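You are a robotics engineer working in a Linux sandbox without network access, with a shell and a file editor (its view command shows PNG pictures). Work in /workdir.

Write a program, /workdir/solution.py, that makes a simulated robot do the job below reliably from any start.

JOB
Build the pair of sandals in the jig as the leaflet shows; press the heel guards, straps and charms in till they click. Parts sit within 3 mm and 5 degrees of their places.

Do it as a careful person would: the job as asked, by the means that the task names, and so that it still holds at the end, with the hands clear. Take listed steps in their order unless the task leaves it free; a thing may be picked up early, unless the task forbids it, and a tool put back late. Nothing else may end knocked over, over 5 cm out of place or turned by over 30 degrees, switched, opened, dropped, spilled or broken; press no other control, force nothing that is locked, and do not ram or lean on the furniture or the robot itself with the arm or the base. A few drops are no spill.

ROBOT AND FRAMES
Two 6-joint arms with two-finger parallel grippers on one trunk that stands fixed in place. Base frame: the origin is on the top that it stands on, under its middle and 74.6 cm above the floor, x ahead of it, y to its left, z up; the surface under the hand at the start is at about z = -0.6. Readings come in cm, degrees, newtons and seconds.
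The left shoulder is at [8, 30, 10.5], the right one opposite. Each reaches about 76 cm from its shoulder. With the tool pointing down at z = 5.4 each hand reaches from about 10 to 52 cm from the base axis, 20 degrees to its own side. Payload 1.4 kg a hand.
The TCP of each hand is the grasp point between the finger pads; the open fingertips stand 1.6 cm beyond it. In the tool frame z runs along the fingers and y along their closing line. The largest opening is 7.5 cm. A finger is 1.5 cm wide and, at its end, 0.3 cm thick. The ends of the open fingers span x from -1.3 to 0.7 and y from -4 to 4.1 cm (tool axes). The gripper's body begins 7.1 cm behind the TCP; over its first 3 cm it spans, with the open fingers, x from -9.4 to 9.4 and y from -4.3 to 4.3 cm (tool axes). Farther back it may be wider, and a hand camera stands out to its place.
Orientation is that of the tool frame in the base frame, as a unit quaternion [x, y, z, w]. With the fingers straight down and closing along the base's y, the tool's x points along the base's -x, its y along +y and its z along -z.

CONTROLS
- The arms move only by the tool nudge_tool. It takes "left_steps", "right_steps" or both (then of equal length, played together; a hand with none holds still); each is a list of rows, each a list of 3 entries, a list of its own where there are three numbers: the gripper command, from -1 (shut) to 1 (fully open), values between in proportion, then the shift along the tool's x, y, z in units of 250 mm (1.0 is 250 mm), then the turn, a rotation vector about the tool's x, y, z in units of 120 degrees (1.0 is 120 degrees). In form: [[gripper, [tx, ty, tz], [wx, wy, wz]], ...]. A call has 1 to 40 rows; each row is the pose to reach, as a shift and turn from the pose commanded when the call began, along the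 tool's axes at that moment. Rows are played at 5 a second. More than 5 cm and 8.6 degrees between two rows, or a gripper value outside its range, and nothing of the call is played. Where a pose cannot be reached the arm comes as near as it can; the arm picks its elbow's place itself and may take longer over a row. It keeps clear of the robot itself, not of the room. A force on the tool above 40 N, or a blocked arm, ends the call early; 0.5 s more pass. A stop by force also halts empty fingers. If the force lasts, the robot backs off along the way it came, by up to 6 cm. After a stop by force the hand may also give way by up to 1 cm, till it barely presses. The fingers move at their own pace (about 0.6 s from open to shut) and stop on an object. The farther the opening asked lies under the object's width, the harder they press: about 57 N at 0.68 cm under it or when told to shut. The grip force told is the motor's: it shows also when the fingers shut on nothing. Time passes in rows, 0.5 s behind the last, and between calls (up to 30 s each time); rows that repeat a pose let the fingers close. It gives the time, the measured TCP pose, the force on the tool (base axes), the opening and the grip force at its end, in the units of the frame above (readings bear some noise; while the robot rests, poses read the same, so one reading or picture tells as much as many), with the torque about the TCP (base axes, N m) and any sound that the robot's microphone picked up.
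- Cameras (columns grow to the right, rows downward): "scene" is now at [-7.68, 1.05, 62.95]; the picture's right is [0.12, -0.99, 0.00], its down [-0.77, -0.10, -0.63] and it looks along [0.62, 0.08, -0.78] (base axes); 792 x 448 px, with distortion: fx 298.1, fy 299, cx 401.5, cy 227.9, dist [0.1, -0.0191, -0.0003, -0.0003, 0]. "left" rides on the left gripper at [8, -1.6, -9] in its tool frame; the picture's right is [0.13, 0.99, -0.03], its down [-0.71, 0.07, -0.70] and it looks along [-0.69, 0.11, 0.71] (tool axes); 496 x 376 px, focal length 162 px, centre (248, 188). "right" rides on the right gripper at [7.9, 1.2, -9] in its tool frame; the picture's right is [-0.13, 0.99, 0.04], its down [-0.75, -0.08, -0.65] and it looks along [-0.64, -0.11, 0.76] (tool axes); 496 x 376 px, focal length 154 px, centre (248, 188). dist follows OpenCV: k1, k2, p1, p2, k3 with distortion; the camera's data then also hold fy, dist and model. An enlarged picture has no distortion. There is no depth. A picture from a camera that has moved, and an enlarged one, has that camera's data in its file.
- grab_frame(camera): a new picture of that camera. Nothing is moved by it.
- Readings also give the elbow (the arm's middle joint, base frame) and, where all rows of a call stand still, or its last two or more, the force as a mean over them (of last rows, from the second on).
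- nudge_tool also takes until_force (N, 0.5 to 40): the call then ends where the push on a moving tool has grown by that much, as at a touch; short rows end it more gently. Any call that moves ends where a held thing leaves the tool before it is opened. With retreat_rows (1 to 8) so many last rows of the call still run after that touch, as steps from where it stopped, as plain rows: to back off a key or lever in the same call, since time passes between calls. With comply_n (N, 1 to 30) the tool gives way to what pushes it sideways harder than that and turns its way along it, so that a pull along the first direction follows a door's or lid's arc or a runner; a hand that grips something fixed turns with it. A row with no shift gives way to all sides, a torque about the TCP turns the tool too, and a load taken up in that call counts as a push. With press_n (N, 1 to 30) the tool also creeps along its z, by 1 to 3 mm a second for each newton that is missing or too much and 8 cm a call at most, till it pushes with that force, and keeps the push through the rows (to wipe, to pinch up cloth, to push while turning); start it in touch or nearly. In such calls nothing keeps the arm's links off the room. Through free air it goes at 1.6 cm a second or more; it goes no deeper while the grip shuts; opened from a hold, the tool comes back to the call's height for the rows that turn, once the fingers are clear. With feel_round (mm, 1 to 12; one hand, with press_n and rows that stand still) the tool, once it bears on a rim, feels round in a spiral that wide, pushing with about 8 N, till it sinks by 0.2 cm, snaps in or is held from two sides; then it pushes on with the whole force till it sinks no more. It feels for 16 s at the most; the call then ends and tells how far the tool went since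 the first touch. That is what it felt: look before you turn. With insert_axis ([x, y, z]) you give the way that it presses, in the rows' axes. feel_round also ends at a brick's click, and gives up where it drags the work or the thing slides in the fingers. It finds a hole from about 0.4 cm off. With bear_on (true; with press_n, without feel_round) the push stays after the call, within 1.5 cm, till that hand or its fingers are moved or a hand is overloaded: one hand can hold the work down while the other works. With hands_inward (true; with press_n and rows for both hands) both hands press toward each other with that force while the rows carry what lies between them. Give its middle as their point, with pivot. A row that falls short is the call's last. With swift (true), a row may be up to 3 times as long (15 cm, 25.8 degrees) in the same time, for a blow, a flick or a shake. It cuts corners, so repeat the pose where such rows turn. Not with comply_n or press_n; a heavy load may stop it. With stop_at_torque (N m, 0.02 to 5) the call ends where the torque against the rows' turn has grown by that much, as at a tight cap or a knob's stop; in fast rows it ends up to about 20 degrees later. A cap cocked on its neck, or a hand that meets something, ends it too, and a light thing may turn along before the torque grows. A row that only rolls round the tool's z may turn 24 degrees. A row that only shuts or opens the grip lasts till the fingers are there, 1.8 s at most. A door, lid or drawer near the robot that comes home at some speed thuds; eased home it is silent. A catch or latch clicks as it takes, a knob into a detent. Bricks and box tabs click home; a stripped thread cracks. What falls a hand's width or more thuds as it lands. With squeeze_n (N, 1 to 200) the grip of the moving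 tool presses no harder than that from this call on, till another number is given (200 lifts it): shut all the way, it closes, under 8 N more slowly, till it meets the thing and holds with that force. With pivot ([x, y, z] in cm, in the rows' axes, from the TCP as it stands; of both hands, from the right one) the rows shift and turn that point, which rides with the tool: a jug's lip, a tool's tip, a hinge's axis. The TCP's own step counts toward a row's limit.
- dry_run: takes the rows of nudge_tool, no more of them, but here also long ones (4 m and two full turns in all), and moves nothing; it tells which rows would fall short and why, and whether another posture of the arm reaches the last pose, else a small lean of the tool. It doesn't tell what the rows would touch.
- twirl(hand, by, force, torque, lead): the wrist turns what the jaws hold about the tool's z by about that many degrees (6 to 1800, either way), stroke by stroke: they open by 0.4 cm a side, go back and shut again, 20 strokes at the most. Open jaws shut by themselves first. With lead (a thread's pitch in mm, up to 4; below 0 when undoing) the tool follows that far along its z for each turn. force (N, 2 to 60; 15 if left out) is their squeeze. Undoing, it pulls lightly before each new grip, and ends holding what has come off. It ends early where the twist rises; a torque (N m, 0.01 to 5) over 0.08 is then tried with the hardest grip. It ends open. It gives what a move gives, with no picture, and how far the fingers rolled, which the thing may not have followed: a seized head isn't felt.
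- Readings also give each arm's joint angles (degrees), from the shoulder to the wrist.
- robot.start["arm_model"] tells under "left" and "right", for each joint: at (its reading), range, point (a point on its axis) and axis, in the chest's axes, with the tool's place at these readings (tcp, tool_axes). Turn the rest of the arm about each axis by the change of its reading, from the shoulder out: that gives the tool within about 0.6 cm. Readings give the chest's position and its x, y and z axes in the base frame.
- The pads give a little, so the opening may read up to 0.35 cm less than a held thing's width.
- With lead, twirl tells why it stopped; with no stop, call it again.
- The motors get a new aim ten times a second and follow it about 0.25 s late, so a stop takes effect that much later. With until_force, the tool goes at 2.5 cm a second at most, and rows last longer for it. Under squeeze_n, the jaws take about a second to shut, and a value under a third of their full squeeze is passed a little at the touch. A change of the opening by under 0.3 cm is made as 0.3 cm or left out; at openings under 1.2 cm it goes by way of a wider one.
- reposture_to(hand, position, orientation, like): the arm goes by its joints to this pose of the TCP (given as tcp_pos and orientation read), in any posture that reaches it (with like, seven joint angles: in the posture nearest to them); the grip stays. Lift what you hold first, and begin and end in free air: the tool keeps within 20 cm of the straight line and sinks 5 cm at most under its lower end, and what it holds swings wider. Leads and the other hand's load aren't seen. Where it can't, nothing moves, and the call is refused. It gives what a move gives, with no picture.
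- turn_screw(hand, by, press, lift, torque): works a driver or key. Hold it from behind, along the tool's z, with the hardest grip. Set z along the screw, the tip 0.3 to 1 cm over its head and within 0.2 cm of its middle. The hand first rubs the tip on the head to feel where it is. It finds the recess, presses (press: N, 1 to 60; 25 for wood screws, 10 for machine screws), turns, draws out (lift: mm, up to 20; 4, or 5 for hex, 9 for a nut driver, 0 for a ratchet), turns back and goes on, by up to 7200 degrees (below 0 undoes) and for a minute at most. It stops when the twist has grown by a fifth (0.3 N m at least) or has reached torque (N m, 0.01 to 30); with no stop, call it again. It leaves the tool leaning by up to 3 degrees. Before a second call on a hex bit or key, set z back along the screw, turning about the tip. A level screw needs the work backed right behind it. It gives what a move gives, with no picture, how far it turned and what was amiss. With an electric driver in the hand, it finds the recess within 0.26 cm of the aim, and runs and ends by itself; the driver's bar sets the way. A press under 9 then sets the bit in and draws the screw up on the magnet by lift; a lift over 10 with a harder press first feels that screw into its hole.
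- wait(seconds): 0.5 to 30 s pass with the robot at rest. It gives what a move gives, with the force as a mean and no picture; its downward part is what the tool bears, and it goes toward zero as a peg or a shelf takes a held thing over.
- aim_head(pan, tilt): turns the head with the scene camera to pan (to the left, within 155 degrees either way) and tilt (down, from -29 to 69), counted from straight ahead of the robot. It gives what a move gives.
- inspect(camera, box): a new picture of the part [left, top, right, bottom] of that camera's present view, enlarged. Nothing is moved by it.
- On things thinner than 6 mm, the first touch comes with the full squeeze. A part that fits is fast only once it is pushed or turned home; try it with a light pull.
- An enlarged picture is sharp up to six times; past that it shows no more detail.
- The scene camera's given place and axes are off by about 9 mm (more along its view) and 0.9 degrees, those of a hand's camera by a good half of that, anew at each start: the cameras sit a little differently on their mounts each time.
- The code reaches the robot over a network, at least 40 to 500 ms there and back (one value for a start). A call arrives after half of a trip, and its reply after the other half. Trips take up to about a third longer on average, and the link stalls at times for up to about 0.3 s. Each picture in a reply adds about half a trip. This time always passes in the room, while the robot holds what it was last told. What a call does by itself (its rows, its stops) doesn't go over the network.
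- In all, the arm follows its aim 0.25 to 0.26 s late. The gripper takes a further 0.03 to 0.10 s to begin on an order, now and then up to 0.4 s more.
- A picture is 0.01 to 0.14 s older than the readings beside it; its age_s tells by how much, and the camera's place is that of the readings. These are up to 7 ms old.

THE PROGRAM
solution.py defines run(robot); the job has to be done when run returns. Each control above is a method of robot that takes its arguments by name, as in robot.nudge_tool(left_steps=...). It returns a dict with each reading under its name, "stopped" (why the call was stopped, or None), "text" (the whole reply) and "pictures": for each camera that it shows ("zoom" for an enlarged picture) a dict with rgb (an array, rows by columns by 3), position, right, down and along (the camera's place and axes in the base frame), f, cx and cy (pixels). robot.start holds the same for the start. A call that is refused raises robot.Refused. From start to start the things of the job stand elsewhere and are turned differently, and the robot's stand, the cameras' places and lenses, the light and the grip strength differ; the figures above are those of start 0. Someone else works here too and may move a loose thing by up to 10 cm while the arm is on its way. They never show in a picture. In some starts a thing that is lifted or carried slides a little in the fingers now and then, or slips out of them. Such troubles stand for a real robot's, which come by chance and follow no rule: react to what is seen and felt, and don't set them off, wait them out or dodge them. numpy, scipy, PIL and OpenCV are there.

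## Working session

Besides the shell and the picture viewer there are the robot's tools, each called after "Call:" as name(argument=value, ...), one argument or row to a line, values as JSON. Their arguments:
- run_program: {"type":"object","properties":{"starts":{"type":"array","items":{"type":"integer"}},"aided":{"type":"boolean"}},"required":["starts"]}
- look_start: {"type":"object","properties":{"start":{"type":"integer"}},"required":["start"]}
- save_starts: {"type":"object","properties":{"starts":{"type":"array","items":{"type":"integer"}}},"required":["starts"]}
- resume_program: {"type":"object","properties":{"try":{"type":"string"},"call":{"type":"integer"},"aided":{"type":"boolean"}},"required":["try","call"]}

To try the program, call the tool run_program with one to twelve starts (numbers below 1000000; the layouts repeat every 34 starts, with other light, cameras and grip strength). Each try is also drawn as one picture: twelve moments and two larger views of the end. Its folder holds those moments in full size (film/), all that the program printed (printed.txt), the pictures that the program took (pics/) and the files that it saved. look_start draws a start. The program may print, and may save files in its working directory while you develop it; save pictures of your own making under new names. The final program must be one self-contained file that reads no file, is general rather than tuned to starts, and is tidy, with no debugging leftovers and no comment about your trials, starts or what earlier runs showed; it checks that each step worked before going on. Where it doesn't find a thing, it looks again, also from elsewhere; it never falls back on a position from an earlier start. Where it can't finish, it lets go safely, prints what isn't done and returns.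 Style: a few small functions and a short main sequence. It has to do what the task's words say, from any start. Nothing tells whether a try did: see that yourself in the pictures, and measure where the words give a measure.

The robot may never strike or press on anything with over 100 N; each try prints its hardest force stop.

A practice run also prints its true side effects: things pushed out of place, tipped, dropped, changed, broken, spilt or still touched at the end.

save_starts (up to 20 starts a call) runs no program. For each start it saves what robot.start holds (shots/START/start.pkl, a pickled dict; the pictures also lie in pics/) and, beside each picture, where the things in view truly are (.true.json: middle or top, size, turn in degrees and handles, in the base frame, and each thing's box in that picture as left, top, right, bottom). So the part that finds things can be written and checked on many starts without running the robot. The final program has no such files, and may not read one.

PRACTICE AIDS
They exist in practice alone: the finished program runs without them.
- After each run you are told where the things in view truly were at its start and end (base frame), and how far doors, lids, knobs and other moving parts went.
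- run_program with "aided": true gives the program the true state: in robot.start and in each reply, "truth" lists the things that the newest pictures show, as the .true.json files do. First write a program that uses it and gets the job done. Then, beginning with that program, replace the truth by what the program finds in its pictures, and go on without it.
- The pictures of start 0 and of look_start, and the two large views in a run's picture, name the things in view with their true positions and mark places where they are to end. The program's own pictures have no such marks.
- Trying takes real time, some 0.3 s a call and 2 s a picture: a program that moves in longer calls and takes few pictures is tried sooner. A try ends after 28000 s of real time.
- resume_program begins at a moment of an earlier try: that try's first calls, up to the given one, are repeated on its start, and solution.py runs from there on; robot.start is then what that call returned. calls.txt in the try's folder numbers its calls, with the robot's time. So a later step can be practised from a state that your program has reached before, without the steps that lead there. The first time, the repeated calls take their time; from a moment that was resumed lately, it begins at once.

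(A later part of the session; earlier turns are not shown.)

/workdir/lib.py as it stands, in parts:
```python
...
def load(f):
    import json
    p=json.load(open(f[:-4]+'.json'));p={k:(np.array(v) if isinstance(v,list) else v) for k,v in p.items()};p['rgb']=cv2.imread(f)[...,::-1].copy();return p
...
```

```bash
cd /workdir && cat src/7_bench.py src/8_grasps.py
```

```text
# ------------------------------------------------------------------ getting to know the work place

def pocket_white(view, jig=np.eye(4)):
    """The colour of the pockets' light grey floors."""
    spots = ring([(x * side, y) for side in (-1, 1) for x in (4, 5, 6) for y in range(-5, 6)], POCKET_FLOOR)
    pixels = view.project(move(jig, spots))
    x, y = pixels[view.shows(pixels)].round().astype(int).T
    colours = view.rgb[y, x].astype(float)
    return np.median(colours[colours.min(1) >= np.median(colours.min(1))], 0)


def sight_jig(view):
    """Where the jig seems to be, for a camera whose pose may be a few centimetres and degrees off."""
    chart = Chart((-18, -18), (18, 18), .25)
    fits = match_outlines(view, chart, .7, [PLATE, *POCKETS], np.arange(-12, 13, 2))
    guess = peaks(chart, .7 - JIG_TOP, *fits, 1, 1)[0][1]
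    best = guess, 0
    for shake in range(12):
        start = nudged(guess, RANDOM.normal(0, (.4, .4, .8, 3, 3, 1)) * (shake > 0))
        best = max(best, fit(JIG, guess, [view], (5, 5, 5, 9, 9, 9), scales=(6, 4, 3, 2, 1, 1), start=start), key=lambda f: f[1])
        if best[1] > .65:
            break
    return best


def calibrate(arm, room):
    """Shows the jig to the hand's camera from all round, and fits the arm's errors to that."""
    middle, visited, whites = np.array([0, 0, JIG_TOP]), [], []
    spots = [middle + (x, y, 0) for x, y in ((0, 0), (-4, -4), (4, -4), (4, 4), (-4, 4))]
    for _ in range(18):
        q, cost = (np.concatenate(column) for column in zip(*(viewpoints(arm, spot, 30, room) for spot in spots)))
        novelty = np.min([norm((q - v) * (2, 1, 1, 1, 1, .5), axis=1) for v in visited], 0) if visited else 0
        visited.append(q[np.argmax(novelty - 8 * cost)])
        try:
            travel(arm, visited[-1], room)
        except Trouble:
            continue
        view = arm.view(middle, 26)
        T, score = fit(JIG, np.eye(4), [view], (1, 1, 1, 3, 3, 3), scales=(4, 3, 2, 1, 1))
        if score < .65:
            T, score = sight_jig(view)
        log('jig', arm.side, score, gap(np.eye(4), T))  # DEV
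        if score > .55:
            arm.sightings.append((arm.read, arm.command - arm.read, inv(view.T) @ T))
            arm.calibrate()
            whites.append(pocket_white(view, T))
            arm.white = np.median(whites, 0)
        if len(arm.sightings) >= 10:
            log('calibrated', arm.side, arm.calibrate().std(0), arm.white)  # DEV
            return
    raise Trouble('the %s camera does not make out the jig' % arm.side)


def scene_tiles(robot, whole):
    """Enlarged pictures that together cover the table within the arms' reach."""
    pixels = whole.project(Chart((-12, -76), (76, 76), 2).points().reshape(-1, 3))
    pixels = pixels[whole.shows(pixels)]
    width, height = whole.size // 4
    for top in np.arange(pixels[:, 1].min(), pixels[:, 1].max(), height - 8).clip(0, whole.size[1] - height):
        row = pixels[abs(pixels[:, 1] - top - height / 2) < height / 2, 0]
        for left in np.linspace(row.min(), row.max() - width, int(np.ceil((np.ptp(row) - 10) / (width - 10)))).clip(0):
            reply = robot.inspect(camera='scene', box=[int(left), int(top), int(left + width), int(top + height)])
            yield reply['pictures']['zoom']


def scene_view(robot):
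    picture = robot.grab_frame(camera='scene')['pictures']['scene']
    return View(picture, camera_pose(picture))


def find_stand(robot):
    """The robot's pose in the jig's frame, roughly."""
    for pan in (0, 20, -20):
        robot.aim_head(pan=pan, tilt=60)
        T, score = find_jig(scene_view(robot))
        if score > .45:
            return inv(T)
    raise Trouble('the jig is not in sight')


def overview(robot, stand):
    """A sharp picture of the whole table, its camera placed by the jig."""
    picture = stitch(list(scene_tiles(robot, scene_view(robot))))
    view = View(picture, stand @ camera_pose(picture))
    T, score = fit(JIG, np.eye(4), [view.cropped((0, 0, 0), 34)], (1.5, 1.5, 1.5, 1, 1, 3), scales=(5, 3, 2, 1, 1))
    view.T = inv(T) @ view.T
    view.white = pocket_white(view)
    log('overview', score, gap(np.eye(4), T), view.white)  # DEV
    return view


def robot_silhouette(view, arms):
    """Mask of what the robot itself covers in the view."""
    ball, stand = box((-3.2,) * 3, (3.2,) * 3, 10), arms[0].stand
    pieces = [move(stand, np.vstack([ring(circle(5.5), 0), ring(circle(2.5, 8, (-8, 0)), 35)]))]
    for arm in arms:
        joints = np.vstack([move(arm.base, (0, 0, -7)), bones(arm, arm.q)[[0, 3, 4, 7, 8]]])
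        pieces += [np.vstack([a + ball, b + ball]) for a, b in zip(joints, joints[1:])]
        pieces += [move(arm.tool, np.vstack([BODY_CORNERS, finger_points(WIDEST)])), move(arm.base, ring(BASE_PLATE, -10))]
    return np.any([silhouette(view, piece) for piece in pieces], 0)


def feel_height(arm, room):
    """Touches the jig with the shut fingers, to learn how far they stand from the camera."""
    spots = ring([(0, y) for y in range(-8, 9, 2)], JIG_TOP)
    spots = spots[Room.chart.lookup(room.wide, spots) <= JIG_TOP + .01]
    grasps = make_grasps([((0, 0, 0), 0, 0, 0), ((0, 0, 0), 90, 0, 0)], np.arange(-15., 16, 5), [(.07, 0, 0)], (0,))
    costs = workable(arm, lift(.6) @ pose(spots), grasps, np.zeros((len(spots), len(grasps.pose))), room, 1)
    if np.isfinite(costs).any():
        i, k = np.unravel_index(costs.argmin(), costs.shape)
        T, arm.opening = pose(spots[i]) @ grasps.pose[k], 0
        travel(arm, arm.joints(lift(1.5) @ T), room)
        arm.glide(lift(-.3) @ T, 2, .4)
        arm.push(lift(-.3) @ T, spots[i], np.array([1, 2, 3, 3, 3, 3]))
        log('touch', arm.side, move(arm.tool, finger_points(0))[:, 2].min() - JIG_TOP, arm.width, arm.reply[arm.side + '_contact_force'], spots[i], arm.terms[:3].ravel())  # DEV
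        arm.touches.append((arm.read, JIG_TOP - .02))
        arm.calibrate()
        arm.rise(2)


class Bench:
    """The two arms, and what is known of the things on the table."""

    def __init__(self, robot):
        self.robot, self.stand, self.active = robot, find_stand(robot), None
        self.rack, self.parts = make_parts()
        self.jig, self.ground = self.parts[0].host, bare_table(self.stand)
        self.arms = left, right = Arm(robot, 'left', self.stand), Arm(robot, 'right', self.stand)
        left.other, right.other = right, left
        self.clutter = (4.7 + 1.2 * (Room.chart.points()[..., 1] - 15).clip(0, 18)).astype('f')

    def things(self):
        return [thing for thing in (self.jig, self.rack, *self.parts) if thing.T is not None]

    def loose(self):
        return [part for part in self.parts if part.T is not None and not part.placed and all(part is not arm.load for arm in self.arms)]

    def neighbours(self, part, reach):
        return [other for other in self.loose() if other is not part and part.distance_to([*other.outline, other.middle]) < reach]

    def in_the_way(self, part):
        """Small loose parts that lie on this one, or on the jig."""
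        on_it = [other for other in self.neighbours(part, 0) if other.middle[2] > part.middle[2] + .3 and other.mesh.size < part.mesh.size]
        return on_it + [other for other in self.loose() if other is not part and self.jig.distance_to([other.middle]) < -.3]

    def room(self, without=None):
        heights = np.maximum(self.ground, self.clutter)
        for thing in self.things()[1:]:
            if thing is not without and all(thing is not arm.load for arm in self.arms):
                stamp(heights, thing.mesh, thing.T)
        return Room(heights)

    def blockers(self, arm, thing):
        """Triangles of all that may hide the thing from the hand's camera."""
        near = [other for other in self.things()[1:] if other is not thing and thing.distance_to([*other.outline, other.middle]) < 3]
        return np.vstack([move(arm.tool, finger_triangles(arm.width)), *(move(other.T, other.mesh.tri) for other in near)])

    def go(self, arm, q, opening=None):
        """Takes an arm, with what it holds, to a posture, once the other arm is out of its way."""
        room = self.room()
        park(arm.other, room, arm.other.home[0])
        self.active, arm.opening = arm, arm.opening if opening is None else opening
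        if arm.load:
            samples = arm.load.mesh.points[::len(arm.load.mesh.points) // 80]
            return travel(arm, q, room, move(inv(arm.grasp), samples))
        travel(arm, q, room)

    def view_from(self, part):
        """Takes the arm that is at work to where its camera sees the part."""
        q, cost = viewpoints(self.active, part.middle, part.mesh.size, self.room())
        self.go(self.active, q[cost.argmin()], WIDEST)
        return self.active

    def survey(self, swing=0):
        """Looks over the table for all that has no known place."""
        for arm, sign in zip(self.arms, (1, -1)):
            park(arm, self.room(), sign * swing)
        view = overview(self.robot, self.stand)
        wanted = [thing for thing in (self.rack, *self.parts) if thing.T is None]
        clutter, unseen = find_parts(view, wanted, self.things(), self.ground, robot_silhouette(view, self.arms))
        heights, unseen = (PLAN.lookup(layer, Room.chart.points()) for layer in (clutter_heights(clutter), unseen))
        self.clutter = np.maximum(heights, self.clutter * (unseen & (self.clutter > 8)))
        snap_plan(self, view)  # DEV

    def find(self, part):
        for swing in (0, 45, -35):
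            self.survey(swing)
            if part.T is not None:
                return
        part.wrong_places = []
        raise Trouble('the %s is not in sight' % part.name)

    def prepare(self):
        self.survey()
        for arm in self.arms:
            room = self.room()
            park(arm.other, room)
            calibrate(arm, room)
            feel_height(arm, room)
            self.active = arm

    def free_hands(self):
        """Lays down whatever a hand still holds, or notes that it is lost."""
        for arm in self.arms:
            part = arm.load
            if part and arm.width < .1 and part.kind != 'guard':
                part.T, arm.load = None, None
            elif part:
                part.T = arm.tool @ inv(arm.grasp)
                room = self.room()
                drop = room.headroom(room.fine, np.vstack([move(part.T, part.mesh.points), move(arm.tool, np.vstack([BODY, finger_points(arm.width)]))]))
                arm.glide(lift(-max(drop, 0)) @ arm.tool, 3)
                let_go(arm, arm.width + .8, 2.5)


# ------------------------------------------------------------------ choosing grasps

# By kind: squeeze (N), force that presses it home (N), height of the approach, how far short of its seat it is let go
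Handling = namedtuple('Handling', 'squeeze force rise short')
HANDLING = {'sole': Handling(30, 6, 2.4, 0), 'cushion': Handling(12, 6, 1.8, .55), 'footbed': Handling(25, 6, 1.8, .27),
            'guard': Handling(200, 30, 3.2, 0), 'strap': Handling(200, 30, 3.8, 0), 'charm': Handling(200, 30, 2.2, 0)}
# Where on the pads a part may sit: x in the tool's frame, distance from the tip, cost
PADS = [(.07, .75, 0), (.07, .42, .2), (.07, .28, .5), (.4, .23, 1), (-.3, .23, 1)]
Grasps = namedtuple('Grasps', 'pose width opening cost')
Place = namedtuple('Place', 'host T')
Move = namedtuple('Move', 'cost arm grasp width opening place')


def opposite_sides(outline, z, step):
    """Pinches across an outline that will not slip."""
    for angle in np.arange(0, 180, step):
        R = turn('z', angle)[:2, :2]
        along, aside = (outline @ R).T
        a, b = aside[along > along.max() - .03], aside[along < along.min() + .03]
        skew = max(a.min() - b.max(), b.min() - a.max(), 0) / np.ptp(along)
        if skew < .2:
            centre = R @ ((along.max() + along.min()) / 2, (a.mean() + b.mean()) / 2)
            yield (*centre, z), angle, np.ptp(along), 8 * skew + .7 * (max(np.ptp(a), np.ptp(b)) < .3)


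def pinches(part):
    """Where the fingers may close on a part: the point between them, their direction about z, the width and a cost."""
    top, outline = part.mesh.hull[:, 2].max(), part.mesh.hull[:, :2]
    if part.kind == 'charm':
        return list(opposite_sides(outline, .47, 9))
    if part.kind == 'cushion':
        return list(opposite_sides(outline, top - .15, 15))
    if part.kind == 'footbed':
        return [((0, y, top - .15), 0, 4.94, abs(y - .5) / 3) for y in (-1, .5, 2, 3.5)]
    if part.kind == 'sole':
        sides = [[np.interp(y, *side[np.argsort(side[:, 1])].T[::-1]) for side in (outline[outline[:, 0] < 0], outline[outline[:, 0] > 0])]
                 for y in (-1, -2.5, -4)]
        return [(((a + b) / 2, y, -.4), 0, b - a, -y / 4) for y, (a, b) in zip((-1, -2.5, -4), sides)]
    if part.kind == 'guard':
        return [*(((0, -.44, z), 0, 4.89, .3) for z in (.75, top / 2, top - .75)), *(((0, -2.35, z), 90, .27, 0) for z in (.4, top - .4))]
    return [((0, .3, 2.3), 0, 5.84, 0), ((0, 0, top - .2), 90, 5.6, 1.5)]


def make_grasps(points, pitches, pads, margins):
    """Poses of the tool in a part's frame."""
    rows = [(pose(point) @ turn('z', angle + flip) @ turn('y', 180 + pitches) @ pose((-x, 0, depth - TIP)),
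             width, min(WIDEST, width + 2 * margin), cost + pad_cost + 4 * (margins[0] - margin))
            for (point, angle, width, cost), flip, (x, depth, pad_cost), margin in itertools.product(points, (-90, 90), pads, margins)]
    poses, *others = zip(*rows)
    return Grasps(np.concatenate(poses), *(np.repeat(column, len(pitches)) for column in others))


def grasps_of(part):
    most = 30 if len(part.rests) == 1 else 180
    return make_grasps(pinches(part), np.arange(-most, min(most + 1, 180), 6.), PADS[part.kind == 'charm':], (.55, .3))


def workable(arm, places, grasps, costs, room, rise, enough=np.inf):
    """Adds to the costs, by place and grasp, what it takes to get the hand there; infinite where that cannot be done."""
    downward, sideways = (places[:, 2, :3] @ grasps.pose[:, :3, axis].T for axis in (2, 1))
    pairs = RANDOM.permutation(np.argwhere(np.isfinite(costs) & (downward < -.5) & (abs(sideways) < .35)))[:20000]
    i, k = pairs.T
    T, totals = places[i] @ grasps.pose[k], np.full(costs.shape, np.inf)
    q = arm.joints(T)
    slack = np.minimum(arm.leeway(q), arm.leeway(arm.joints(lift(rise) @ T)) + 1)
    cost = costs[i, k] + 4 * (1 + downward[i, k]) + 4 * abs(sideways[i, k]) + (10 - slack).clip(0) / 5
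    order = np.flatnonzero(slack > 3)
    order = order[np.argsort(cost[order])]
    for first in range(0, len(order), 200):
        n = order[first:first + 200]
        fingers = move(T[n], finger_points(grasps.opening[k[n]]))
        free = np.minimum(room.headroom(room.fine, fingers), room.headroom(room.wide, move(T[n], BODY)) - .2)
        crowding = (.3 - room.headroom(room.wide, fingers)).clip(0, .5)
        good = (free > .09) & arm_is_clear(arm, q[n], room)
        totals[i[n], k[n]] = np.where(good, cost[n] + 4 * (.3 - free).clip(0) + crowding, np.inf)
        if np.isfinite(totals).sum() >= enough:
            break
    return totals


def moves(arms, part, T, places, place_costs, room):
    """For the places that the part can be taken to from the pose T: the best move to each, the cheapest first."""
    grasps, rise, found = grasps_of(part), HANDLING[part.kind].rise, []
    for arm in arms:
        taking = workable(arm, T[None], grasps, grasps.cost[None] + norm(T[:3, 3] - arm.base[:3, 3]) / 30, room, rise)[0]
        usable = Grasps(*(column[np.isfinite(taking)] for column in grasps))
        if len(usable.pose):
            costs = place_costs[:, None] + taking[np.isfinite(taking)]
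            costs = workable(arm, np.array([place.T for place in places]), usable, costs, room, rise, 150)
            found += [Move(row[k], arm, usable.pose[k], usable.width[k], usable.opening[k], place)
                      for place, row, k in zip(places, costs, costs.argmin(1)) if np.isfinite(row[k])]
    return sorted(found, key=lambda option: option.cost)


def seat_places(part):
    seats = part.seats[np.abs(tilt(part.seats) - 90 * (part.kind == 'guard')) < 135]
    return [Place(part.host, lift(HANDLING[part.kind].short) @ T) for T in seats], np.zeros(len(seats))


def awkwardness(part, poses):
    """How far these poses are turned from the part's seat."""
    between = inv(part.seats)[:, None] @ poses
    turned = np.degrees(np.arccos(((np.trace(between[..., :3, :3], axis1=-2, axis2=-1) - 1) / 2).clip(-1, 1)))
    return (tilt(between) / 15 + turned / 45).min(0)


def table_places(part, arms, room):
    """Free places on the table, in front of the robot, where the part may be laid down."""
    spots = Chart(TABLE[0] + 10, (TABLE[1, 0] - 10, 20), 2.5).points().reshape(-1, 3)
    clearance = Room.chart.lookup(ndimage.distance_transform_edt(room.fine == 0), spots) * Room.chart.step
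    reach = np.min([abs(norm((spots - arm.base[:3, 3])[:, :2], axis=1) - 32) for arm in arms], 0)
    costs = reach / 8 + norm(spots, axis=1) / 20 + (9 - clearance).clip(0) / 3
    good = np.flatnonzero((clearance > 3) & (move(inv(arms[0].stand), spots)[:, 0] > 14))
    chosen = good[np.argsort(costs[good] + RANDOM.uniform(0, 1, len(good)))[:24]]
    turns = orientations(part.rests, part.symmetry[:1], 30) @ pose(-part.mesh.middle)
    turns[:, 2, 3] -= move(turns, part.mesh.hull)[..., 2].min(1)
    poses = (pose(spots[chosen])[:, None] @ turns).reshape(-1, 4, 4)
    samples = part.mesh.points[::len(part.mesh.points) // 60] - part.mesh.middle
    footprint = part.mesh.middle + np.vstack([samples * .4, samples + .5 * unit(samples)])
    free = Room.chart.lookup(room.wide, move(poses, footprint)).max(1) == 0
    return [Place(None, T) for T in poses[free]], np.repeat(costs[chosen], len(turns))[free] + 2 * (part.kind == 'charm')


def rack_places(rack, others):
    """The rack's free holes; a peg may also go in a little askew."""
    holes = [hole for hole in move(rack.T, ring(RACK_HOLES, RACK_HEIGHT)) if all(other.distance_to([hole]) > 1.3 for other in others)]
    ways = list(itertools.product(holes, range(0, 360, 15), (0, -6, 6)))
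    return ([Place(rack, pose(hole) @ turn('z', angle) @ turn('x', lean)) for hole, angle, lean in ways],
            np.array([1 + abs(lean) / 6 for _, _, lean in ways]))
```

```bash
cd /workdir && cat src/9_skills.py devrun.py dev.py bundle.py snaps.py build.sh sub.py; ls -la *.pkl; du -sh runs; df -h . 
```

```text
# ------------------------------------------------------------------ looking

def refit(bench, arm, thing, spread, axes=np.eye(3), scales=(4, 2, 1, 1)):
    """Takes a picture and fits a thing whose pose is nearly known: the pose and the share of edges that match."""
    view = arm.view(thing.middle, thing.mesh.size + 1.5)
    T, share = fit(thing.mesh, thing.T, [view], spread, bench.blockers(arm, thing), scales, axes)
    log('  refit', thing.name, share, gap(thing.T, T)); snap(view, thing, T, bench.blockers(arm, thing))  # DEV
    return T, share


def recognise(bench, arm, part):
    """Searches a close picture for a part that may lie any way round near its supposed place."""
    reach = 2 if part.mesh.size < 9 else 1.2
    view, fingers = arm.view(part.middle, part.mesh.size + 2 * reach), move(arm.tool, finger_triangles(arm.width))
    if part.mesh.size > 9:
        centre = pose(part.mesh.middle)
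        poses = part.T @ centre @ turn('z', [-4, -2, 0, 2, 4, 176, 178, 180, 182, 184]) @ inv(centre)
    else:
        poses = np.concatenate([part.T[None], part.poses_at(part.middle, 12)])
    twins = [other for other in bench.loose() if other.kind == part.kind and part.outlines] or [part]
    (score, T), found = max(((best_pose(one, poses, view, reach, (1, 1, 1, 8, 8, 15), 5, fingers), one) for one in twins),
                            key=lambda match: match[0][0])
    log(' recognise', part.name, '->', found.name, score, gap(part.T, T), 'tilt', tilt(T), 'low', move(T, part.mesh.hull)[:, 2].min()); snap(view, found, T)  # DEV
    if score > .5:
        part.T, found.T, found.seen_closely = found.T, T, True
    return score > .5 and found is part


def examine(bench, part):
    """Looks at a part, and at what lies close to it, with a hand's camera."""
    room, tried = bench.room(), []
    for _ in range(3):
        options = []
        for arm in bench.arms:
            q, cost = viewpoints(arm, part.middle, part.mesh.size, room)
            sight = unit((arm.place(q) @ arm.mount)[:, :3, 3] - part.middle)
            cost += norm(part.middle - arm.base[:3, 3]) / 12 + (arm is not bench.active) + sum(5 * sight @ way for way in tried)
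            options += zip(cost, sight, q, itertools.repeat(arm))
        if not options:
            break
        _, sight, q, arm = min(options, key=lambda option: option[0])
        tried.append(sight)
        bench.go(arm, q, WIDEST)
        if recognise(bench, arm, part):
            for other in bench.neighbours(part, 3):
                if not other.seen_closely:
                    recognise(bench, arm, other)
            return arm
    part.wrong_places.append(part.middle)
    part.T = None
    raise Trouble('the %s is not where it was seen' % part.name)


# ------------------------------------------------------------------ taking and placing

def check_hold(bench, arm):
    """Measures how the part sits in the hand."""
    part = arm.load
    part.T = arm.tool @ inv(arm.grasp)
    for spread in np.array([(.15, .06, .15, 2, 4, 4), (.6, .1, .6, 4, 20, 10)]):
        T, share = refit(bench, arm, part, spread, arm.tool[:3, :3], (4, 2, 1, 1) if spread[0] < .5 else (12, 8, 4, 2, 1))
        if share > .45:
            part.T, arm.grasp = T, inv(T) @ arm.tool
            return
    raise Trouble('the %s does not sit in the hand as it should' % part.name)


def take(bench, part, plan):
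    """Picks the part up, after a last look at it from just above."""
    arm, handling = plan.arm, HANDLING[part.kind]
    bench.go(arm, arm.joints(lift(handling.rise) @ part.T @ plan.grasp), plan.opening)
    arm.glide(lift(handling.rise) @ part.T @ plan.grasp, 4)
    T, share = refit(bench, arm, part, (.25, .25, .15, 2, 2, 5), scales=(6, 4, 2, 1, 1))
    if share < .45:
        raise Trouble('the %s has moved' % part.name)
    part.T = T
    arm.glide(lift(handling.rise - .6) @ T @ plan.grasp, 3)
    arm.settle(T @ plan.grasp, .11)
    tool = arm.tool
    arm.grip(0, handling.squeeze)
    log(' gripped', part.name, 'width', arm.width, 'of', plan.width, 'force', arm.reply[arm.side + '_gripper_force'], gap(tool, arm.tool))  # DEV
    arm.load, arm.grasp, part.seen_closely = part, inv(T) @ tool, False
    arm.grasp = arm.grasp @ pose((0, (inv(arm.grasp) @ plan.grasp)[1, 3], 0))
    if not -.7 < arm.width - plan.width < .3:
        let_go(arm, plan.opening, handling.rise)
        raise Trouble('the fingers missed the %s' % part.name)
    arm.glide(lift(handling.rise) @ tool, 2)
    check_hold(bench, arm)


def let_go(arm, opening, rise):
    if arm.load:
        arm.load.T = arm.tool @ inv(arm.grasp)
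    arm.load = None
    arm.grip(opening)
    arm.rise(rise)


def press(arm, T, point, force):
    """Presses down harder and harder, and eases off again. Tells whether anything clicked."""
    clicked, reached = False, 0
    for level in np.linspace(0, force, int(force // 8) + 2)[1:]:
        arm.push(T, point, np.r_[np.linspace(reached, level, 4)[1:], level, level])
        clicked, reached = arm.heard('click'), level
        log('  push', level, arm.reply[arm.side + '_contact_force'], gap(T, arm.tool), [l for l in arm.reply['text'].split('\n') if not l.startswith(('left', 'right', 'chest', 'head', 'time'))])  # DEV
        if clicked:
            break
    arm.push(T, point, np.r_[np.linspace(reached, 0, int(reached // 4) + 2)[1:], 0, 0])
    return clicked


def enter(bench, arm, host, seat, entry):
    """Lowers the held part into the opening of its host, whose rim lies `entry` above the seat."""
    part, dip = arm.load, min(entry, .5)
    for attempt in range(4):
        arm.glide(lift(entry + .5) @ host.T @ seat @ arm.grasp, 6)
        check_hold(bench, arm)
        T, share = refit(bench, arm, host, (.12, .12, .1, .4, .4, 1)) if host.host or host is bench.rack else (host.T, 0)
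        host.T = T if share > .4 else host.T
        rim = lift(entry) @ host.T @ seat @ arm.grasp
        corners = move(inv(arm.grasp), part.mesh.hull[move(rim @ inv(arm.grasp), part.mesh.hull)[:, 2].argsort()[:40]])
        arm.settle(lift(.25) @ rim, .08, corners)
        arm.glide(lift(-dip) @ rim, 6, .2)
        for reach in (.12, .22, 0):
            depth = (move(rim, corners) - move(arm.tool, corners))[:, 2].mean()
            log('  depth', depth, gap(rim, arm.tool))  # DEV
            if depth > .25:
                return
            if reach:
                arm.stir(lift(-dip) @ rim, reach, 8 / part.mesh.size * reach * 4)
    raise Trouble('the %s does not go into the %s' % (part.name, host.name))


def put(bench, plan, places, costs):
    """Carries the held part to the best of these places that can be reached as it is held, and lets go of it."""
    arm, part, room = plan.arm, plan.arm.load, bench.room()
    handling = HANDLING[part.kind]
    costs = costs + np.array([norm(gap(plan.place.T, place.T) / (5, 5, 5, 20, 20, 20)) for place in places])
    held = Grasps(arm.grasp[None], None, np.array([arm.width + .5]), None)
    costs = workable(arm, lift(.15) @ np.array([place.T for place in places]), held, costs[:, None], room, handling.rise - .5, 20)
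    host, T = places[costs.argmin()] if np.isfinite(costs.min()) else plan.place
    log(' put', part.name, host and host.name, costs.min(), T[:3, 3], 'grasp off', gap(plan.grasp, arm.grasp))  # DEV
    entry = 0 if host is None else part.entry
    T = lift(-handling.short * (host is part.host)) @ T
    bench.go(arm, arm.joints(lift(min(handling.rise, entry + 1.5)) @ T @ arm.grasp))
    if host is None:
        check_hold(bench, arm)
        arm.glide(lift(-.1) @ T @ arm.grasp, 8, .4)
    else:
        seat = inv(host.T) @ T
        enter(bench, arm, host, seat, entry)
        goal = lift(handling.short and entry - .45) @ host.T @ seat @ arm.grasp
        arm.glide(goal, 3, .3)
        if host is part.host and not handling.short:
            force = handling.force if tilt(goal) > 155 else 6
            part.clicked = press(arm, goal, move(host.T @ seat, (*part.mesh.middle[:2], 0)), force)
    let_go(arm, max(plan.opening, arm.width + .6), handling.rise)
    if host is part.host:
        part.T = host.T @ seat
    return arm


def press_on_top(bench, part):
    """Presses a part home with the shut fingers."""
    top = move(part.T, {'guard': (0, -2.35, 0), 'strap': (0, .95, 0)}.get(part.kind, (0, 0, 0)))
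    top[2] = move(part.T, part.mesh.hull)[:, 2].max() - .5 * (part.kind == 'sole')
    grasps = make_grasps([((0, 0, 0), 0, 0, 0), ((0, 0, 0), 90, 0, 1)], np.arange(-15., 16, 5), [(.07, 0, 0)], (0,))
    costs = [workable(arm, lift(.6) @ pose([top]), grasps, grasps.cost[None] + (arm is not bench.active), bench.room(), 1)[0] for arm in bench.arms]
    if not np.isfinite(costs).any():
        raise Trouble('no hand gets at the %s' % part.name)
    which, k = np.unravel_index(np.argmin(costs), np.shape(costs))
    arm, T = bench.arms[which], pose(top) @ grasps.pose[k]
    bench.go(arm, arm.joints(lift(1.5) @ T), 0)
    arm.settle(lift(.4) @ T, .12)
    arm.glide(lift(-.1) @ T, 2, .2)
    part.clicked |= press(arm, T, top, HANDLING[part.kind].force)
    arm.rise(2)


# ------------------------------------------------------------------ the job

def set_aside(bench, part):
    """Lays a part down where it is out of the way, and from where it can best be taken to its seat."""
    if part.kind == 'charm' and bench.rack.T is not None and not bench.rack.seen_closely:
        examine(bench, bench.rack)
    room = bench.room(part)
    places, costs = table_places(part, bench.arms, room)
    if part.kind == 'charm' and bench.rack.T is not None:
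        holes, hole_costs = rack_places(bench.rack, [other for other in bench.loose() if other is not part])
        places, costs = places + holes, np.r_[costs, hole_costs]
    costs = costs + awkwardness(part, np.array([place.T for place in places]))
    options = moves(bench.arms, part, part.T, places, costs, room)
    if not options:
        raise Trouble('no hand gets at the %s' % part.name)
    onward = (option for option in options[:8] if not part.host.placed or moves(bench.arms, part, option.place.T, *seat_places(part), room))
    plan = next(onward, options[0])
    log(' aside', part.name, plan.arm.side, plan.cost, plan.place.host and 'rack', plan.place.T[:3, 3], 'tilt', tilt(plan.place.T), 'tool', 180 - tilt(part.T @ plan.grasp), 180 - tilt(plan.place.T @ plan.grasp))  # DEV
    take(bench, part, plan)
    put(bench, plan, places, costs)


def misfit(part):
    """How far the part is from its seat: sideways, upward and in degrees."""
    off = np.array([gap(T @ pose(part.mesh.middle), part.T @ pose(part.mesh.middle)) for T in part.seats])
    off = off[norm(off[:, 3:], axis=1).argmin()]
    return norm(off[:2]), off[2], norm(off[3:5]) if len(part.symmetry) > 20 else norm(off[3:])


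def make_fast(bench, arm, part):
    """Checks a part that lies in its seat, and presses it home if need be."""
    for pressed in range(3):
        T, share = refit(bench, arm, part.host, (.1, .1, .1, .3, .3, 1))
        if share > .4 and part.host.host:
            part.host.T = T
        part.T, share = refit(bench, arm, part, (.2, .2, .3, 4, 4, 5), scales=(6, 4, 2, 1, 1))
        aside, high, turned = misfit(part)
        log(' misfit', part.name, share, aside, high, turned, 'clicked', part.clicked)  # DEV
        if share < .35 or aside > .27 or turned > 6:
            break
        if high < .17 and turned < 4 and (part.clicked or pressed or HANDLING[part.kind].force < 10):
            part.placed = True
            return
        press_on_top(bench, part)
        arm = bench.view_from(part)
    raise Trouble('the %s is not in its seat' % part.name)


def advance(bench, part):
    """Takes the next step that brings the part to its seat."""
    if part.T is None:
        bench.find(part)
    examine(bench, part)
    for other in bench.in_the_way(part):
        examine(bench, other)
        return set_aside(bench, other)
    places, costs = seat_places(part)
    options = moves(bench.arms, part, part.T, places, costs, bench.room(part))
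    if not options:
        return set_aside(bench, part)
    plan = options[0]
    log(' direct', part.name, plan.arm.side, plan.cost, 'tool', 180 - tilt(part.T @ plan.grasp), 180 - tilt(plan.place.T @ plan.grasp), 'width', plan.width, plan.opening)  # DEV
    take(bench, part, plan)
    make_fast(bench, put(bench, plan, places, costs), part)


def install(bench, part):
    for _ in range(12):
        try:
            advance(bench, part)
        except Trouble as why:
            print('%s: %s' % (part.name, why)); log('TROUBLE', part.name, why)  # DEV
            bench.free_hands()
        if part.placed:
            return
    raise Trouble('the %s could not be fitted' % part.name)
"""dev wrapper: counts calls, pickles checkpoints; RESUME=(folder,call) continues from one"""
import pickle,sys,traceback,time
import sandals
from sandals import *
class Counted:
    def __init__(s,robot):s.r=robot;s.start=robot.start;s.Refused=robot.Refused
    def __getattr__(s,n):
        f=getattr(s.r,n)
        def g(**k):
            COUNT[1]+=1
            r=f(**k);COUNT[2]=r.get('time_s',COUNT[2]);return r
        return g
def save(bench):
    R=bench.robot;bench.robot=None;keepers=[(a.robot,a.reply) for a in bench.arms]
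    for a in bench.arms:a.robot=None;a.reply={k:v for k,v in a.reply.items() if k!='pictures'}
    pickle.dump(bench,open('ck%04d.pkl'%COUNT[1],'wb'));bench.robot=R
    for a in bench.arms:a.robot=R
def go(robot,resume=None,last=16):
    robot=Counted(robot);t0=time.time()
    if resume:
        bench=pickle.load(open('/workdir/runs/%s/ck%04d.pkl'%resume,'rb'));bench.robot=robot;COUNT[1]=resume[1]
        for a in bench.arms:a.robot=robot
        rack,parts=make_parts()
        for p,n in zip([bench.rack]+bench.parts,[rack]+parts):p.mesh,p.seat,p.entry,p.rests=n.mesh,n.seat,n.entry,n.rests
    else:
        bench=Bench(robot);bench.prepare()
    try:
        for part in bench.parts[:last]:
            if part.placed:continue
            save(bench);log('==',part.name,'real %.0f cpu %.0f'%(time.time()-t0,time.process_time()))
            install(bench,part)
        log('ALL DONE')
    except Trouble as e:log('GAVE UP',e);print('gave up',e)
    except Exception:log('CRASH',traceback.format_exc());print('crash')
    save(bench)
    for a in bench.arms:park(a,bench.room())
    overview(robot,bench.stand) if 0 else None
from sandals import *
import pickle,glob,time
from mont import mont
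np.set_printoptions(precision=2,suppress=True,linewidth=170)
def show(im,f='v/a.png',g=.75):cv2.imwrite(f,(255*(np.clip(im,0,255)/255)**g).astype('uint8')[...,::-1])
def bgr(im,g=.75):return np.ascontiguousarray((255*(np.clip(im,0,255)/255)**g).astype('uint8')[...,::-1])
def draw(view,items,scale=1,blockers=None):
    im=cv2.resize(bgr(view.rgb),None,fx=scale,fy=scale,interpolation=cv2.INTER_CUBIC)
    for m,T in items:
        e=edges(m,T,view,blockers)
        for p,o in zip(e.pixels,e.outline):cv2.circle(im,tuple(int(round((c+.5)*scale-.5)) for c in p),1,(0,0,255) if o else (255,0,0),-1)
    return im
def unpack(p):
    if p['rgb'].ndim<3:p['rgb']=cv2.imdecode(p['rgb'],1)
    return p
def load(run):
    out=[];f=open(run+'/kept.pkl','rb')
    while 1:
        try:out.append(pickle.load(f))
        except EOFError:return out
SURVEYS=sorted(glob.glob('runs/018_start*'),key=lambda r:int(r.split('start')[1]))
def survey_of(run):
    D=load(run);w=[d for d in D if d['tag']=='whole'][0]
    pic=stitch([unpack(d['pictures']['zoom']) for d in D if d['tag']=='tile'])
    v=View(pic,w['T'],w['white']);G=v.T@inv(camera_pose(w['pictures']['scene']))
    return v,w,G
def handview(d):return View(unpack(d['pictures']['zoom']),d['T'],d['white'])
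class FakeRobot:
    Refused=ValueError
    def __init__(s,n):s.start=pickle.load(open(f'/workdir/shots/{n}/start.pkl','rb'))
    def reposture_to(s,**k):return s.start
def fake_arms(n,stand,qs=None):
    r=FakeRobot(n);arms=[Arm(r,s,stand) for s in('left','right')];arms[0].other,arms[1].other=arms[::-1]
    for a,q in zip(arms,qs or [np.array([0,-30,79,75,0,0.])]*2):a.read=a.command=np.array(q)
    return arms
from dev import *
def bundle(make,x,items,sx,iters=8,levels=(0,.37,.88),sz=.1):
    """items: [view,T]; returns x"""
    x=np.array(x,float);x0=x.copy();base=make(x,None);n=len(x)
    for it in range(iters):
        m=make(x,base);dP=np.stack([(make(x+1e-4*e,base).points-m.points)/1e-4 for e in np.eye(n)],-1)
        A=np.diag(np.ones(n)/np.array(sx)**2);b=A@(x0-x);sc=[];zs=[]
        scale=2 if it<2 else 1.3;width=scale*(1.5 if it<4 else 1.)
        for item in items:
            v,T=item;T,s=fit(m,T,[v],(.3,.3,.3,5,5,8),scales=(2,1.3));item[1]=T;sc.append(s)
            f=edges(m,T,v);r=match_edges(m,T,v,f,*scan(v,f,scale),width);J,(miss,worth,w)=r[:,:6],r[:,6:].T
            Js=np.einsum('ia,ab,ibk->ik',J[:,:3],T[:3,:3],dP[f.index]);W=w*worth/(worth+.15)/(4*width**2)
            F=np.c_[J,Js];H=F.T*W@F;g=F.T*W@miss;H[:6,:6]+=np.diag([1,1,1,.01,.01,.01])
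            low=move(T,m.hull)[:,2].min();z=min(levels,key=lambda l:abs(l-low));zs.append(low-z)
            if abs(low-z)<.3:
                k=move(T,m.points)[:,2].argmin();j=np.r_[0,0,1,0,0,0,T[2,:3]@dP[k]];H+=np.outer(j,j)/sz**2;g+=j*(z-low)/sz**2
            K=np.linalg.solve(H[:6,:6],np.c_[H[:6,6:],g[:6]]);A+=H[6:,6:]-H[6:,:6]@K[:,:-1];b+=g[6:]-H[6:,:6]@K[:,-1]
        x+=np.linalg.solve(A,b)
    print('score %.3f'%np.mean(sc),'z',np.array(zs));return x
from dev import *
import sys
def loadsnap(run,n):
    d=pickle.load(open(f'/workdir/runs/{run}/snaps/{int(n):04d}.pkl','rb'));d['view'].rgb=cv2.imdecode(d['view'].rgb,1);return d
rack,parts=make_parts();P={p.name:p for p in [rack,parts[0].host]+parts}
if __name__=='__main__':
    fs=[];run=None
    for a in sys.argv[2:]:
        if 'start' in a:run=a;continue
        d=loadsnap(run,a);s=600/d['view'].rgb.shape[1]
        f=f'v/s_{run[-7:]}_{a}.png';cv2.imwrite(f,draw(d['view'],[(P[d['name']].mesh,d['T'])],s,d['blockers']));fs.append(f)
    import subprocess;subprocess.run(['python3','mont.py',sys.argv[1],'380','1',*fs])
#!/bin/sh
# sandals.py = all sections; ./build.sh final -> solution.py without DEV lines
export LC_ALL=C; cd /workdir; cat src/[0-9]*.py > sandals.py
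[ "$1" = final ] && grep -v '# DEV' sandals.py | sed 's/, like=None//' > solution.py
python3 -c "import sandals"
def sub(f,a,b,n=1):
    import glob
    f=glob.glob('/workdir/src/%s*.py'%f)[0] if len(f)<4 else f
    s=open(f).read();assert a in s,(f,a);open(f,'w').write(s.replace(a,b) if n==0 else s.replace(a,b,n))
def between(f,a,b,new):
    import glob
    f=glob.glob('/workdir/src/%s*.py'%f)[0]
    s=open(f).read();i=s.index(a);j=s.index(b,i+1) if b else len(s);open(f,'w').write(s[:i]+new+s[j:])
-rw-r--r-- 1 agent agent 21202 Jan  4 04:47 charmposes.pkl
-rw-r--r-- 1 agent agent  5722 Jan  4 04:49 guardposes.pkl
-rw-r--r-- 1 agent agent 37009 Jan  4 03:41 jigfit.pkl
-rw-r--r-- 1 agent agent 36482 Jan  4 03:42 jigfit2.pkl
-rw-r--r-- 1 agent agent  2263 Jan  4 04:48 outlines.pkl
517M	runs
Filesystem      Size  Used Avail Use% Mounted on
/dev/vda        252G  2.1G   80G   3% /
```

```bash
cd /workdir && find runs -name "*.pkl" -size +1M | xargs ls -la | awk '{print $5, $9}' | head -70; cat t27.py; cat solution.py; ls runs/024_start0 runs/023_start0; ls shots | head -3; ls shots/0 shots/0/pics
```

```text
27983073 runs/010_start0/data.pkl
27983451 runs/010_start12/data.pkl
27983073 runs/010_start6/data.pkl
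27982128 runs/010_start7/data.pkl
16865418 runs/016_start2/survey.pkl
7333972 runs/017_start10/kept.pkl
7644792 runs/017_start2/kept.pkl
1563666 runs/018_start1/found.pkl
13228996 runs/018_start1/kept.pkl
1563825 runs/018_start12/found.pkl
17392515 runs/018_start12/kept.pkl
1563666 runs/018_start13/found.pkl
8096161 runs/018_start13/kept.pkl
1563825 runs/018_start17/found.pkl
15821401 runs/018_start17/kept.pkl
1563825 runs/018_start18/found.pkl
17801135 runs/018_start18/kept.pkl
1563825 runs/018_start20/found.pkl
16102162 runs/018_start20/kept.pkl
1563825 runs/018_start24/found.pkl
17403702 runs/018_start24/kept.pkl
1563666 runs/018_start27/found.pkl
11552717 runs/018_start27/kept.pkl
1563825 runs/018_start28/found.pkl
20755487 runs/018_start28/kept.pkl
1563825 runs/018_start3/found.pkl
18869237 runs/018_start3/kept.pkl
1563825 runs/018_start5/found.pkl
17919342 runs/018_start5/kept.pkl
1563825 runs/018_start7/found.pkl
16499303 runs/018_start7/kept.pkl
15026877 runs/020_start13/kept.pkl
5089692 runs/022_start0/kept.pkl
5076372 runs/022_start7/kept.pkl
6210759 runs/023_start0/ck0080.pkl
6210953 runs/023_start0/ck0272.pkl
1107604 runs/023_start0/plan0026.pkl
6210765 runs/023_start3/ck0079.pkl
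6211044 runs/023_start3/ck0326.pkl
1107584 runs/024_start0/plan0026.pkl
1325930 runs/024_start12/plan0020.pkl
from snaps import *
import os
items={}
for run in sorted(glob.glob('runs/024_start*')):
    for f in sorted(glob.glob(run+'/snaps/*.pkl')):
        d=loadsnap(run[5:],f[-8:-4]);p=P[d['name']];v=d['view'];T=d['T'].copy()
        T=pose(T[:3,3])@turn('z',heading(T));T[2,3]-=move(T,p.mesh.hull)[:,2].min()
        s,T=best_pose(p,T@turn('z',[-4,-2,0,2,4]),v,1.5,(1,1,.15,.5,.5,15),4,d['blockers'])
        print(run[-7:],d['name'],'%.2f'%s,end='; ')
        if s>.5:
            v.blurs={}
            if d['name'].startswith('left'):
                M=np.diag([-1,1,1,1.]);v.rgb=np.ascontiguousarray(v.rgb[:,::-1]);v.centre=np.array([v.size[0]-1-v.centre[0],v.centre[1]]);v.T=M@v.T@M;T=M@T@M
            items.setdefault(p.kind,[]).append([v,T])
pickle.dump(items,open('big.pkl','wb'));print({k:len(v) for k,v in items.items()})
import sys,pickle
sys.path.insert(0,'/workdir')
import devrun
from sandals import *
def run(robot):
    robot=devrun.Counted(robot);b=Bench(robot);b.prepare();room=b.room();D=[]
    for a in b.arms:
        for p in [b.rack]+b.parts:
            if p.T is None or p.kind in('charm','cushion','guard') or norm(p.middle-a.base[:3,3])>norm(p.middle-a.other.base[:3,3])+6:continue
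            seen=[]
            for k in range(5):
                try:
                    q,c=viewpoints(a,p.middle,p.mesh.size,room)
                    if not len(q):break
                    d=unit((a.place(q)@a.mount)[:,:3,3]-p.middle);i=np.argmin(c*.5+sum(8*np.exp(4*(d@e-1)) for e in seen));seen.append(d[i])
                    b.go(a,q[i],WIDEST);v=a.view(p.middle,p.mesh.size+2);snap(v,p,p.T,move(a.tool,finger_triangles(a.width)))
                except Trouble as e:log(p.name,e)
        alt=lambda s:s*(-1)**np.arange(len(s));L=np.linspace
        S=[alt(L(2.8,1,10)),alt(L(3,1,16)),alt(L(4,1,10)),alt(L(4,1.3,16)),alt(L(3.5,1.2,24)),alt(np.r_[[4]*6,3,1]),L(2.2,.8,16)*np.array([1,1,-1,-1]*4)]
        for k in range(6):
            p=np.array([RANDOM.uniform(-8,8),RANDOM.uniform(-8,8),10]);T=pose(p,natural(a,p,RANDOM.choice([0,10,25]),RANDOM.uniform(-60,60)));q=a.joints(T)
            if a.leeway(q)<6 or room.headroom(room.wide,move(T,BODY))<3:continue
            b.go(a,q)
            for n,s in enumerate(S):
                g=inverse(inv(a.base)@nudged(T,RANDOM.normal(0,(.3,.3,.5,.5,.5,.5))))
                if leeway(g)<3:continue
                a.play(np.vstack([g,g+np.outer(s,FRICTION),g]));D.append((a.side,n,g,a.read))
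    pickle.dump(D,open('data.pkl','wb'))
runs/023_start0:
calls.txt
ck0080.pkl
ck0272.pkl
film.png
log.txt
plan0026.pkl
plan0026.png
printed.txt
snaps
solution.py

runs/024_start0:
calls.txt
data.pkl
film.png
log.txt
plan0026.pkl
plan0026.png
printed.txt
snaps
solution.py
0
1
10
shots/0:
pics
start.pkl

shots/0/pics:
000_left.json
000_left.png
000_left.true.json
000_right.json
000_right.png
000_right.true.json
000_scene.json
000_scene.png
000_scene.true.json
```

```bash
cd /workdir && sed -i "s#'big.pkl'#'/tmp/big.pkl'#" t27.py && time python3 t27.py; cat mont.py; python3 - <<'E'
import json
d=json.load(open('/workdir/shots/0/pics/000_scene.true.json'))
for t in (d if isinstance(d,list) else d.get('things',d)): print(t)
E
```

```text
_start0 rack 0.64; _start0 rack 0.56; _start0 rack 0.67; _start0 rack 0.63; _start0 rack 0.65; _start0 right sole 0.82; _start0 right sole 0.58; _start0 right sole 0.67; _start0 right sole 0.90; _start0 right sole 0.46; _start0 left footbed 0.87; _start0 left footbed 0.84; _start0 left footbed 0.86; _start0 left footbed 0.81; _start0 left footbed 0.85; _start0 orange strap 0.92; _start0 orange strap 0.98; _start0 orange strap 0.85; _start0 orange strap 0.89; _start0 orange strap 0.78; _start0 rack 0.67; _start0 rack 0.52; _start0 rack 0.52; _start0 rack 0.68; _start0 rack 0.62; _start0 left sole 0.89; _start0 left sole 0.63; _start0 left sole 0.87; _start0 left sole 0.61; _start0 left sole 0.83; _start0 right footbed 0.73; _start0 right footbed 0.73; _start0 right footbed 0.72; _start0 right footbed 0.78; _start0 right footbed 0.76; _start0 teal strap 0.92; _start0 teal strap 0.90; _start0 teal strap 0.91; start12 rack 0.75; start12 rack 0.54; start12 rack 0.62; start12 rack 0.65; start12 rack 0.62; start12 right sole 0.87; start12 right sole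 0.83; start12 right sole 0.95; start12 right sole 0.76; start12 right sole 0.70; start12 left footbed 0.85; start12 left footbed 0.81; start12 left footbed 0.92; start12 left footbed 0.91; start12 left footbed 0.82; start12 orange strap 1.01; start12 orange strap 1.04; start12 orange strap 0.87; start12 orange strap 0.93; start12 orange strap 0.95; start12 rack 0.58; start12 rack 0.62; start12 rack 0.55; start12 rack 0.50; start12 rack 0.60; start12 left sole 0.92; start12 left sole 0.87; start12 left sole 0.78; start12 left sole 0.77; start12 left sole 0.79; start12 right footbed 0.86; start12 right footbed 0.80; start12 right footbed 0.73; start12 right footbed 0.74; start12 right footbed 0.85; start12 teal strap 0.95; start12 teal strap 0.75; start12 teal strap 0.89; start12 teal strap 0.88; start12 teal strap 0.86; _start3 rack 0.67; _start3 rack 0.76; _start3 rack 0.75; _start3 rack 0.68; _start3 rack 0.56; _start3 right sole 0.79; _start3 right sole 0.59; _start3 right sole 0.89; _start3 right sole 0.82; _start3 right sole 0.51; _start3 right footbed 0.82; _start3 right footbed 0.77; _start3 right footbed 0.79; _start3 right footbed 0.72; _start3 right footbed 0.90; _start3 orange strap 0.86; _start3 orange strap 0.84; _start3 orange strap 0.88; _start3 orange strap 0.94; _start3 orange strap 0.86; _start3 teal strap 0.97; _start3 teal strap 0.76; _start3 teal strap 0.89; _start3 teal strap 0.94; _start3 teal strap 0.88; _start3 rack 0.65; _start3 rack 0.75; _start3 rack 0.66; _start3 rack 0.79; _start3 rack 0.74; _start3 left sole 0.89; _start3 left sole 0.79; _start3 left sole 0.80; _start3 left sole 0.73; _start3 left sole 0.87; _start3 left footbed 0.86; _start3 left footbed 0.81; _start3 left footbed 0.92; _start3 left footbed 0.66; _start3 left footbed 0.89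; _start7 rack 0.69; _start7 rack 0.74; _start7 rack 0.74; _start7 rack 0.83; _start7 rack 0.67; _start7 left sole 0.85; _start7 left sole 0.13; _start7 left sole -0.01; _start7 left sole -0.07; _start7 left sole 0.03; _start7 left footbed 0.71; _start7 left footbed 0.74; _start7 left footbed 0.75; _start7 left footbed 0.76; _start7 orange strap 0.93; _start7 orange strap 0.79; _start7 orange strap 0.92; _start7 orange strap 0.95; _start7 orange strap 0.83; _start7 right sole 0.83; _start7 right sole 0.70; _start7 right sole 0.81; _start7 right sole 0.84; _start7 right sole 0.65; _start7 right footbed 0.84; _start7 right footbed 0.64; _start7 right footbed 0.78; _start7 right footbed 0.88; _start7 right footbed 0.59; _start7 teal strap 0.84; _start7 teal strap 0.95; _start7 teal strap 0.67; _start7 teal strap 0.93; _start7 teal strap 0.80; {'rack': 35, 'sole': 35, 'footbed': 39, 'strap': 38}
import sys,cv2,numpy as np
def mont(ims,cols,out,h=None,labels=None):
    ims=[cv2.imread(i) if isinstance(i,str) else i for i in ims]
    h=h or max(i.shape[0] for i in ims)
    ims=[cv2.resize(i,(int(i.shape[1]*h/i.shape[0]),h),interpolation=cv2.INTER_AREA if h<i.shape[0] else cv2.INTER_CUBIC) for i in ims]
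    if labels:
        for i,l in zip(ims,labels):cv2.putText(i,str(l),(3,14),0,.45,(0,0,0),3);cv2.putText(i,str(l),(3,14),0,.45,(0,255,255),1)
    rows=[np.hstack(ims[k:k+cols]) for k in range(0,len(ims),cols)]
    W=max(r.shape[1] for r in rows)
    cv2.imwrite(out,np.vstack([np.pad(r,((0,0),(0,W-r.shape[1]),(0,0))) for r in rows]))
if __name__=='__main__':
    g=float(sys.argv[3]);fs=sys.argv[4:]
    mont([(255*(cv2.imread(f)/255)**g).astype('uint8') for f in fs],int(sys.argv[1]),'v/a.png',int(sys.argv[2]),[f.split('/')[-1][:-4] for f in fs])
{'name': 'left-foot sandal sole', 'centre': [42.6, -45.7, 0.5], 'size': [7.0, 17.0, 2.1], 'yaw': -108.0, 'tilt': 0, 'foot_top_z': [-0.6, 1.5], 'box': [594, 219, 630, 277]}
{'name': 'round heel cushion', 'centre': [41.9, 19.6, -0.2], 'size': [3.0, 3.0, 0.8], 'yaw': 24.0, 'tilt': 0, 'foot_top_z': [-0.6, 0.2], 'box': [350, 222, 362, 231]}
{'name': 'square toe cushion', 'centre': [21.4, 4.5, -0.2], 'size': [3.4, 3.0, 0.8], 'yaw': 162.0, 'tilt': 0, 'foot_top_z': [-0.6, 0.2], 'box': [394, 294, 410, 310]}
{'name': 'left-foot footbed', 'centre': [20.2, 20.3, -0.1], 'size': [4.9, 15.6, 0.9], 'yaw': 94.0, 'tilt': 0, 'foot_top_z': [-0.6, 0.3], 'box': [314, 269, 346, 336]}
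{'name': 'right-foot sandal sole', 'centre': [35.5, 40.5, 0.5], 'size': [7.0, 17.0, 2.1], 'yaw': -61.0, 'tilt': 0, 'foot_top_z': [-0.6, 1.5], 'box': [253, 211, 288, 266]}
{'name': 'round heel cushion', 'centre': [38.9, -17.7, -0.2], 'size': [3.0, 3.0, 0.8], 'yaw': -42.0, 'tilt': 0, 'foot_top_z': [-0.6, 0.2], 'box': [488, 243, 501, 254]}
{'name': 'square toe cushion', 'centre': [46.6, -20.1, -0.2], 'size': [3.4, 3.0, 0.8], 'yaw': 146.0, 'tilt': 0, 'foot_top_z': [-0.6, 0.2], 'box': [495, 220, 509, 232]}
{'name': 'right-foot footbed', 'centre': [58.6, -26.1, -0.1], 'size': [4.9, 15.6, 0.9], 'yaw': 175.0, 'tilt': 0, 'foot_top_z': [-0.6, 0.3], 'box': [492, 187, 541, 207]}
{'name': 'orange heel guard', 'centre': [33.8, -26.8, 0.5], 'size': [5.0, 2.1, 3.6], 'yaw': 134.0, 'tilt': 90, 'foot_top_z': [-0.6, 1.6], 'box': [525, 255, 551, 277]}
{'name': 'orange sandal strap', 'centre': [33.3, 15.5, 1.7], 'size': [5.8, 5.6, 4.6], 'yaw': 85.0, 'tilt': 0, 'foot_top_z': [-0.6, 4.0], 'box': [349, 234, 378, 265]}
{'name': 'yellow star charm', 'centre': [21.1, -10.3, 0.1], 'size': [1.7, 1.6, 1.4], 'yaw': -25.0, 'tilt': 0, 'foot_top_z': [-0.6, 0.8], 'box': [465, 305, 473, 314]}
{'name': 'blue ball charm', 'centre': [38.1, -14.3, 0.5], 'size': [1.6, 1.6, 1.4], 'yaw': 117.0, 'tilt': 23, 'foot_top_z': [-0.5, 1.6], 'box': [480, 244, 487, 251]}
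{'name': 'white cloud charm', 'centre': [45.8, 10.0, 0.0], 'size': [1.8, 1.1, 1.4], 'yaw': 38.0, 'tilt': 90, 'foot_top_z': [-0.6, 0.6], 'box': [390, 215, 396, 222]}
{'name': 'teal heel guard', 'centre': [15.2, -7.8, 0.5], 'size': [5.0, 2.1, 3.6], 'yaw': -8.0, 'tilt': 90, 'foot_top_z': [-0.6, 1.6], 'box': [447, 319, 468, 348]}
{'name': 'teal sandal strap', 'centre': [17.3, -31.9, 1.7], 'size': [5.8, 5.6, 4.6], 'yaw': -153.0, 'tilt': 0, 'foot_top_z': [-0.6, 4.0], 'box': [558, 319, 601, 361]}
{'name': 'purple flower charm', 'centre': [60.1, -26.5, 1.0], 'size': [1.5, 1.5, 1.4], 'yaw': 105.0, 'tilt': 0, 'foot_top_z': [0.3, 1.7], 'box': [518, 187, 525, 192]}
real	0m19.562s
user	0m17.969s
sys	0m1.030s
```

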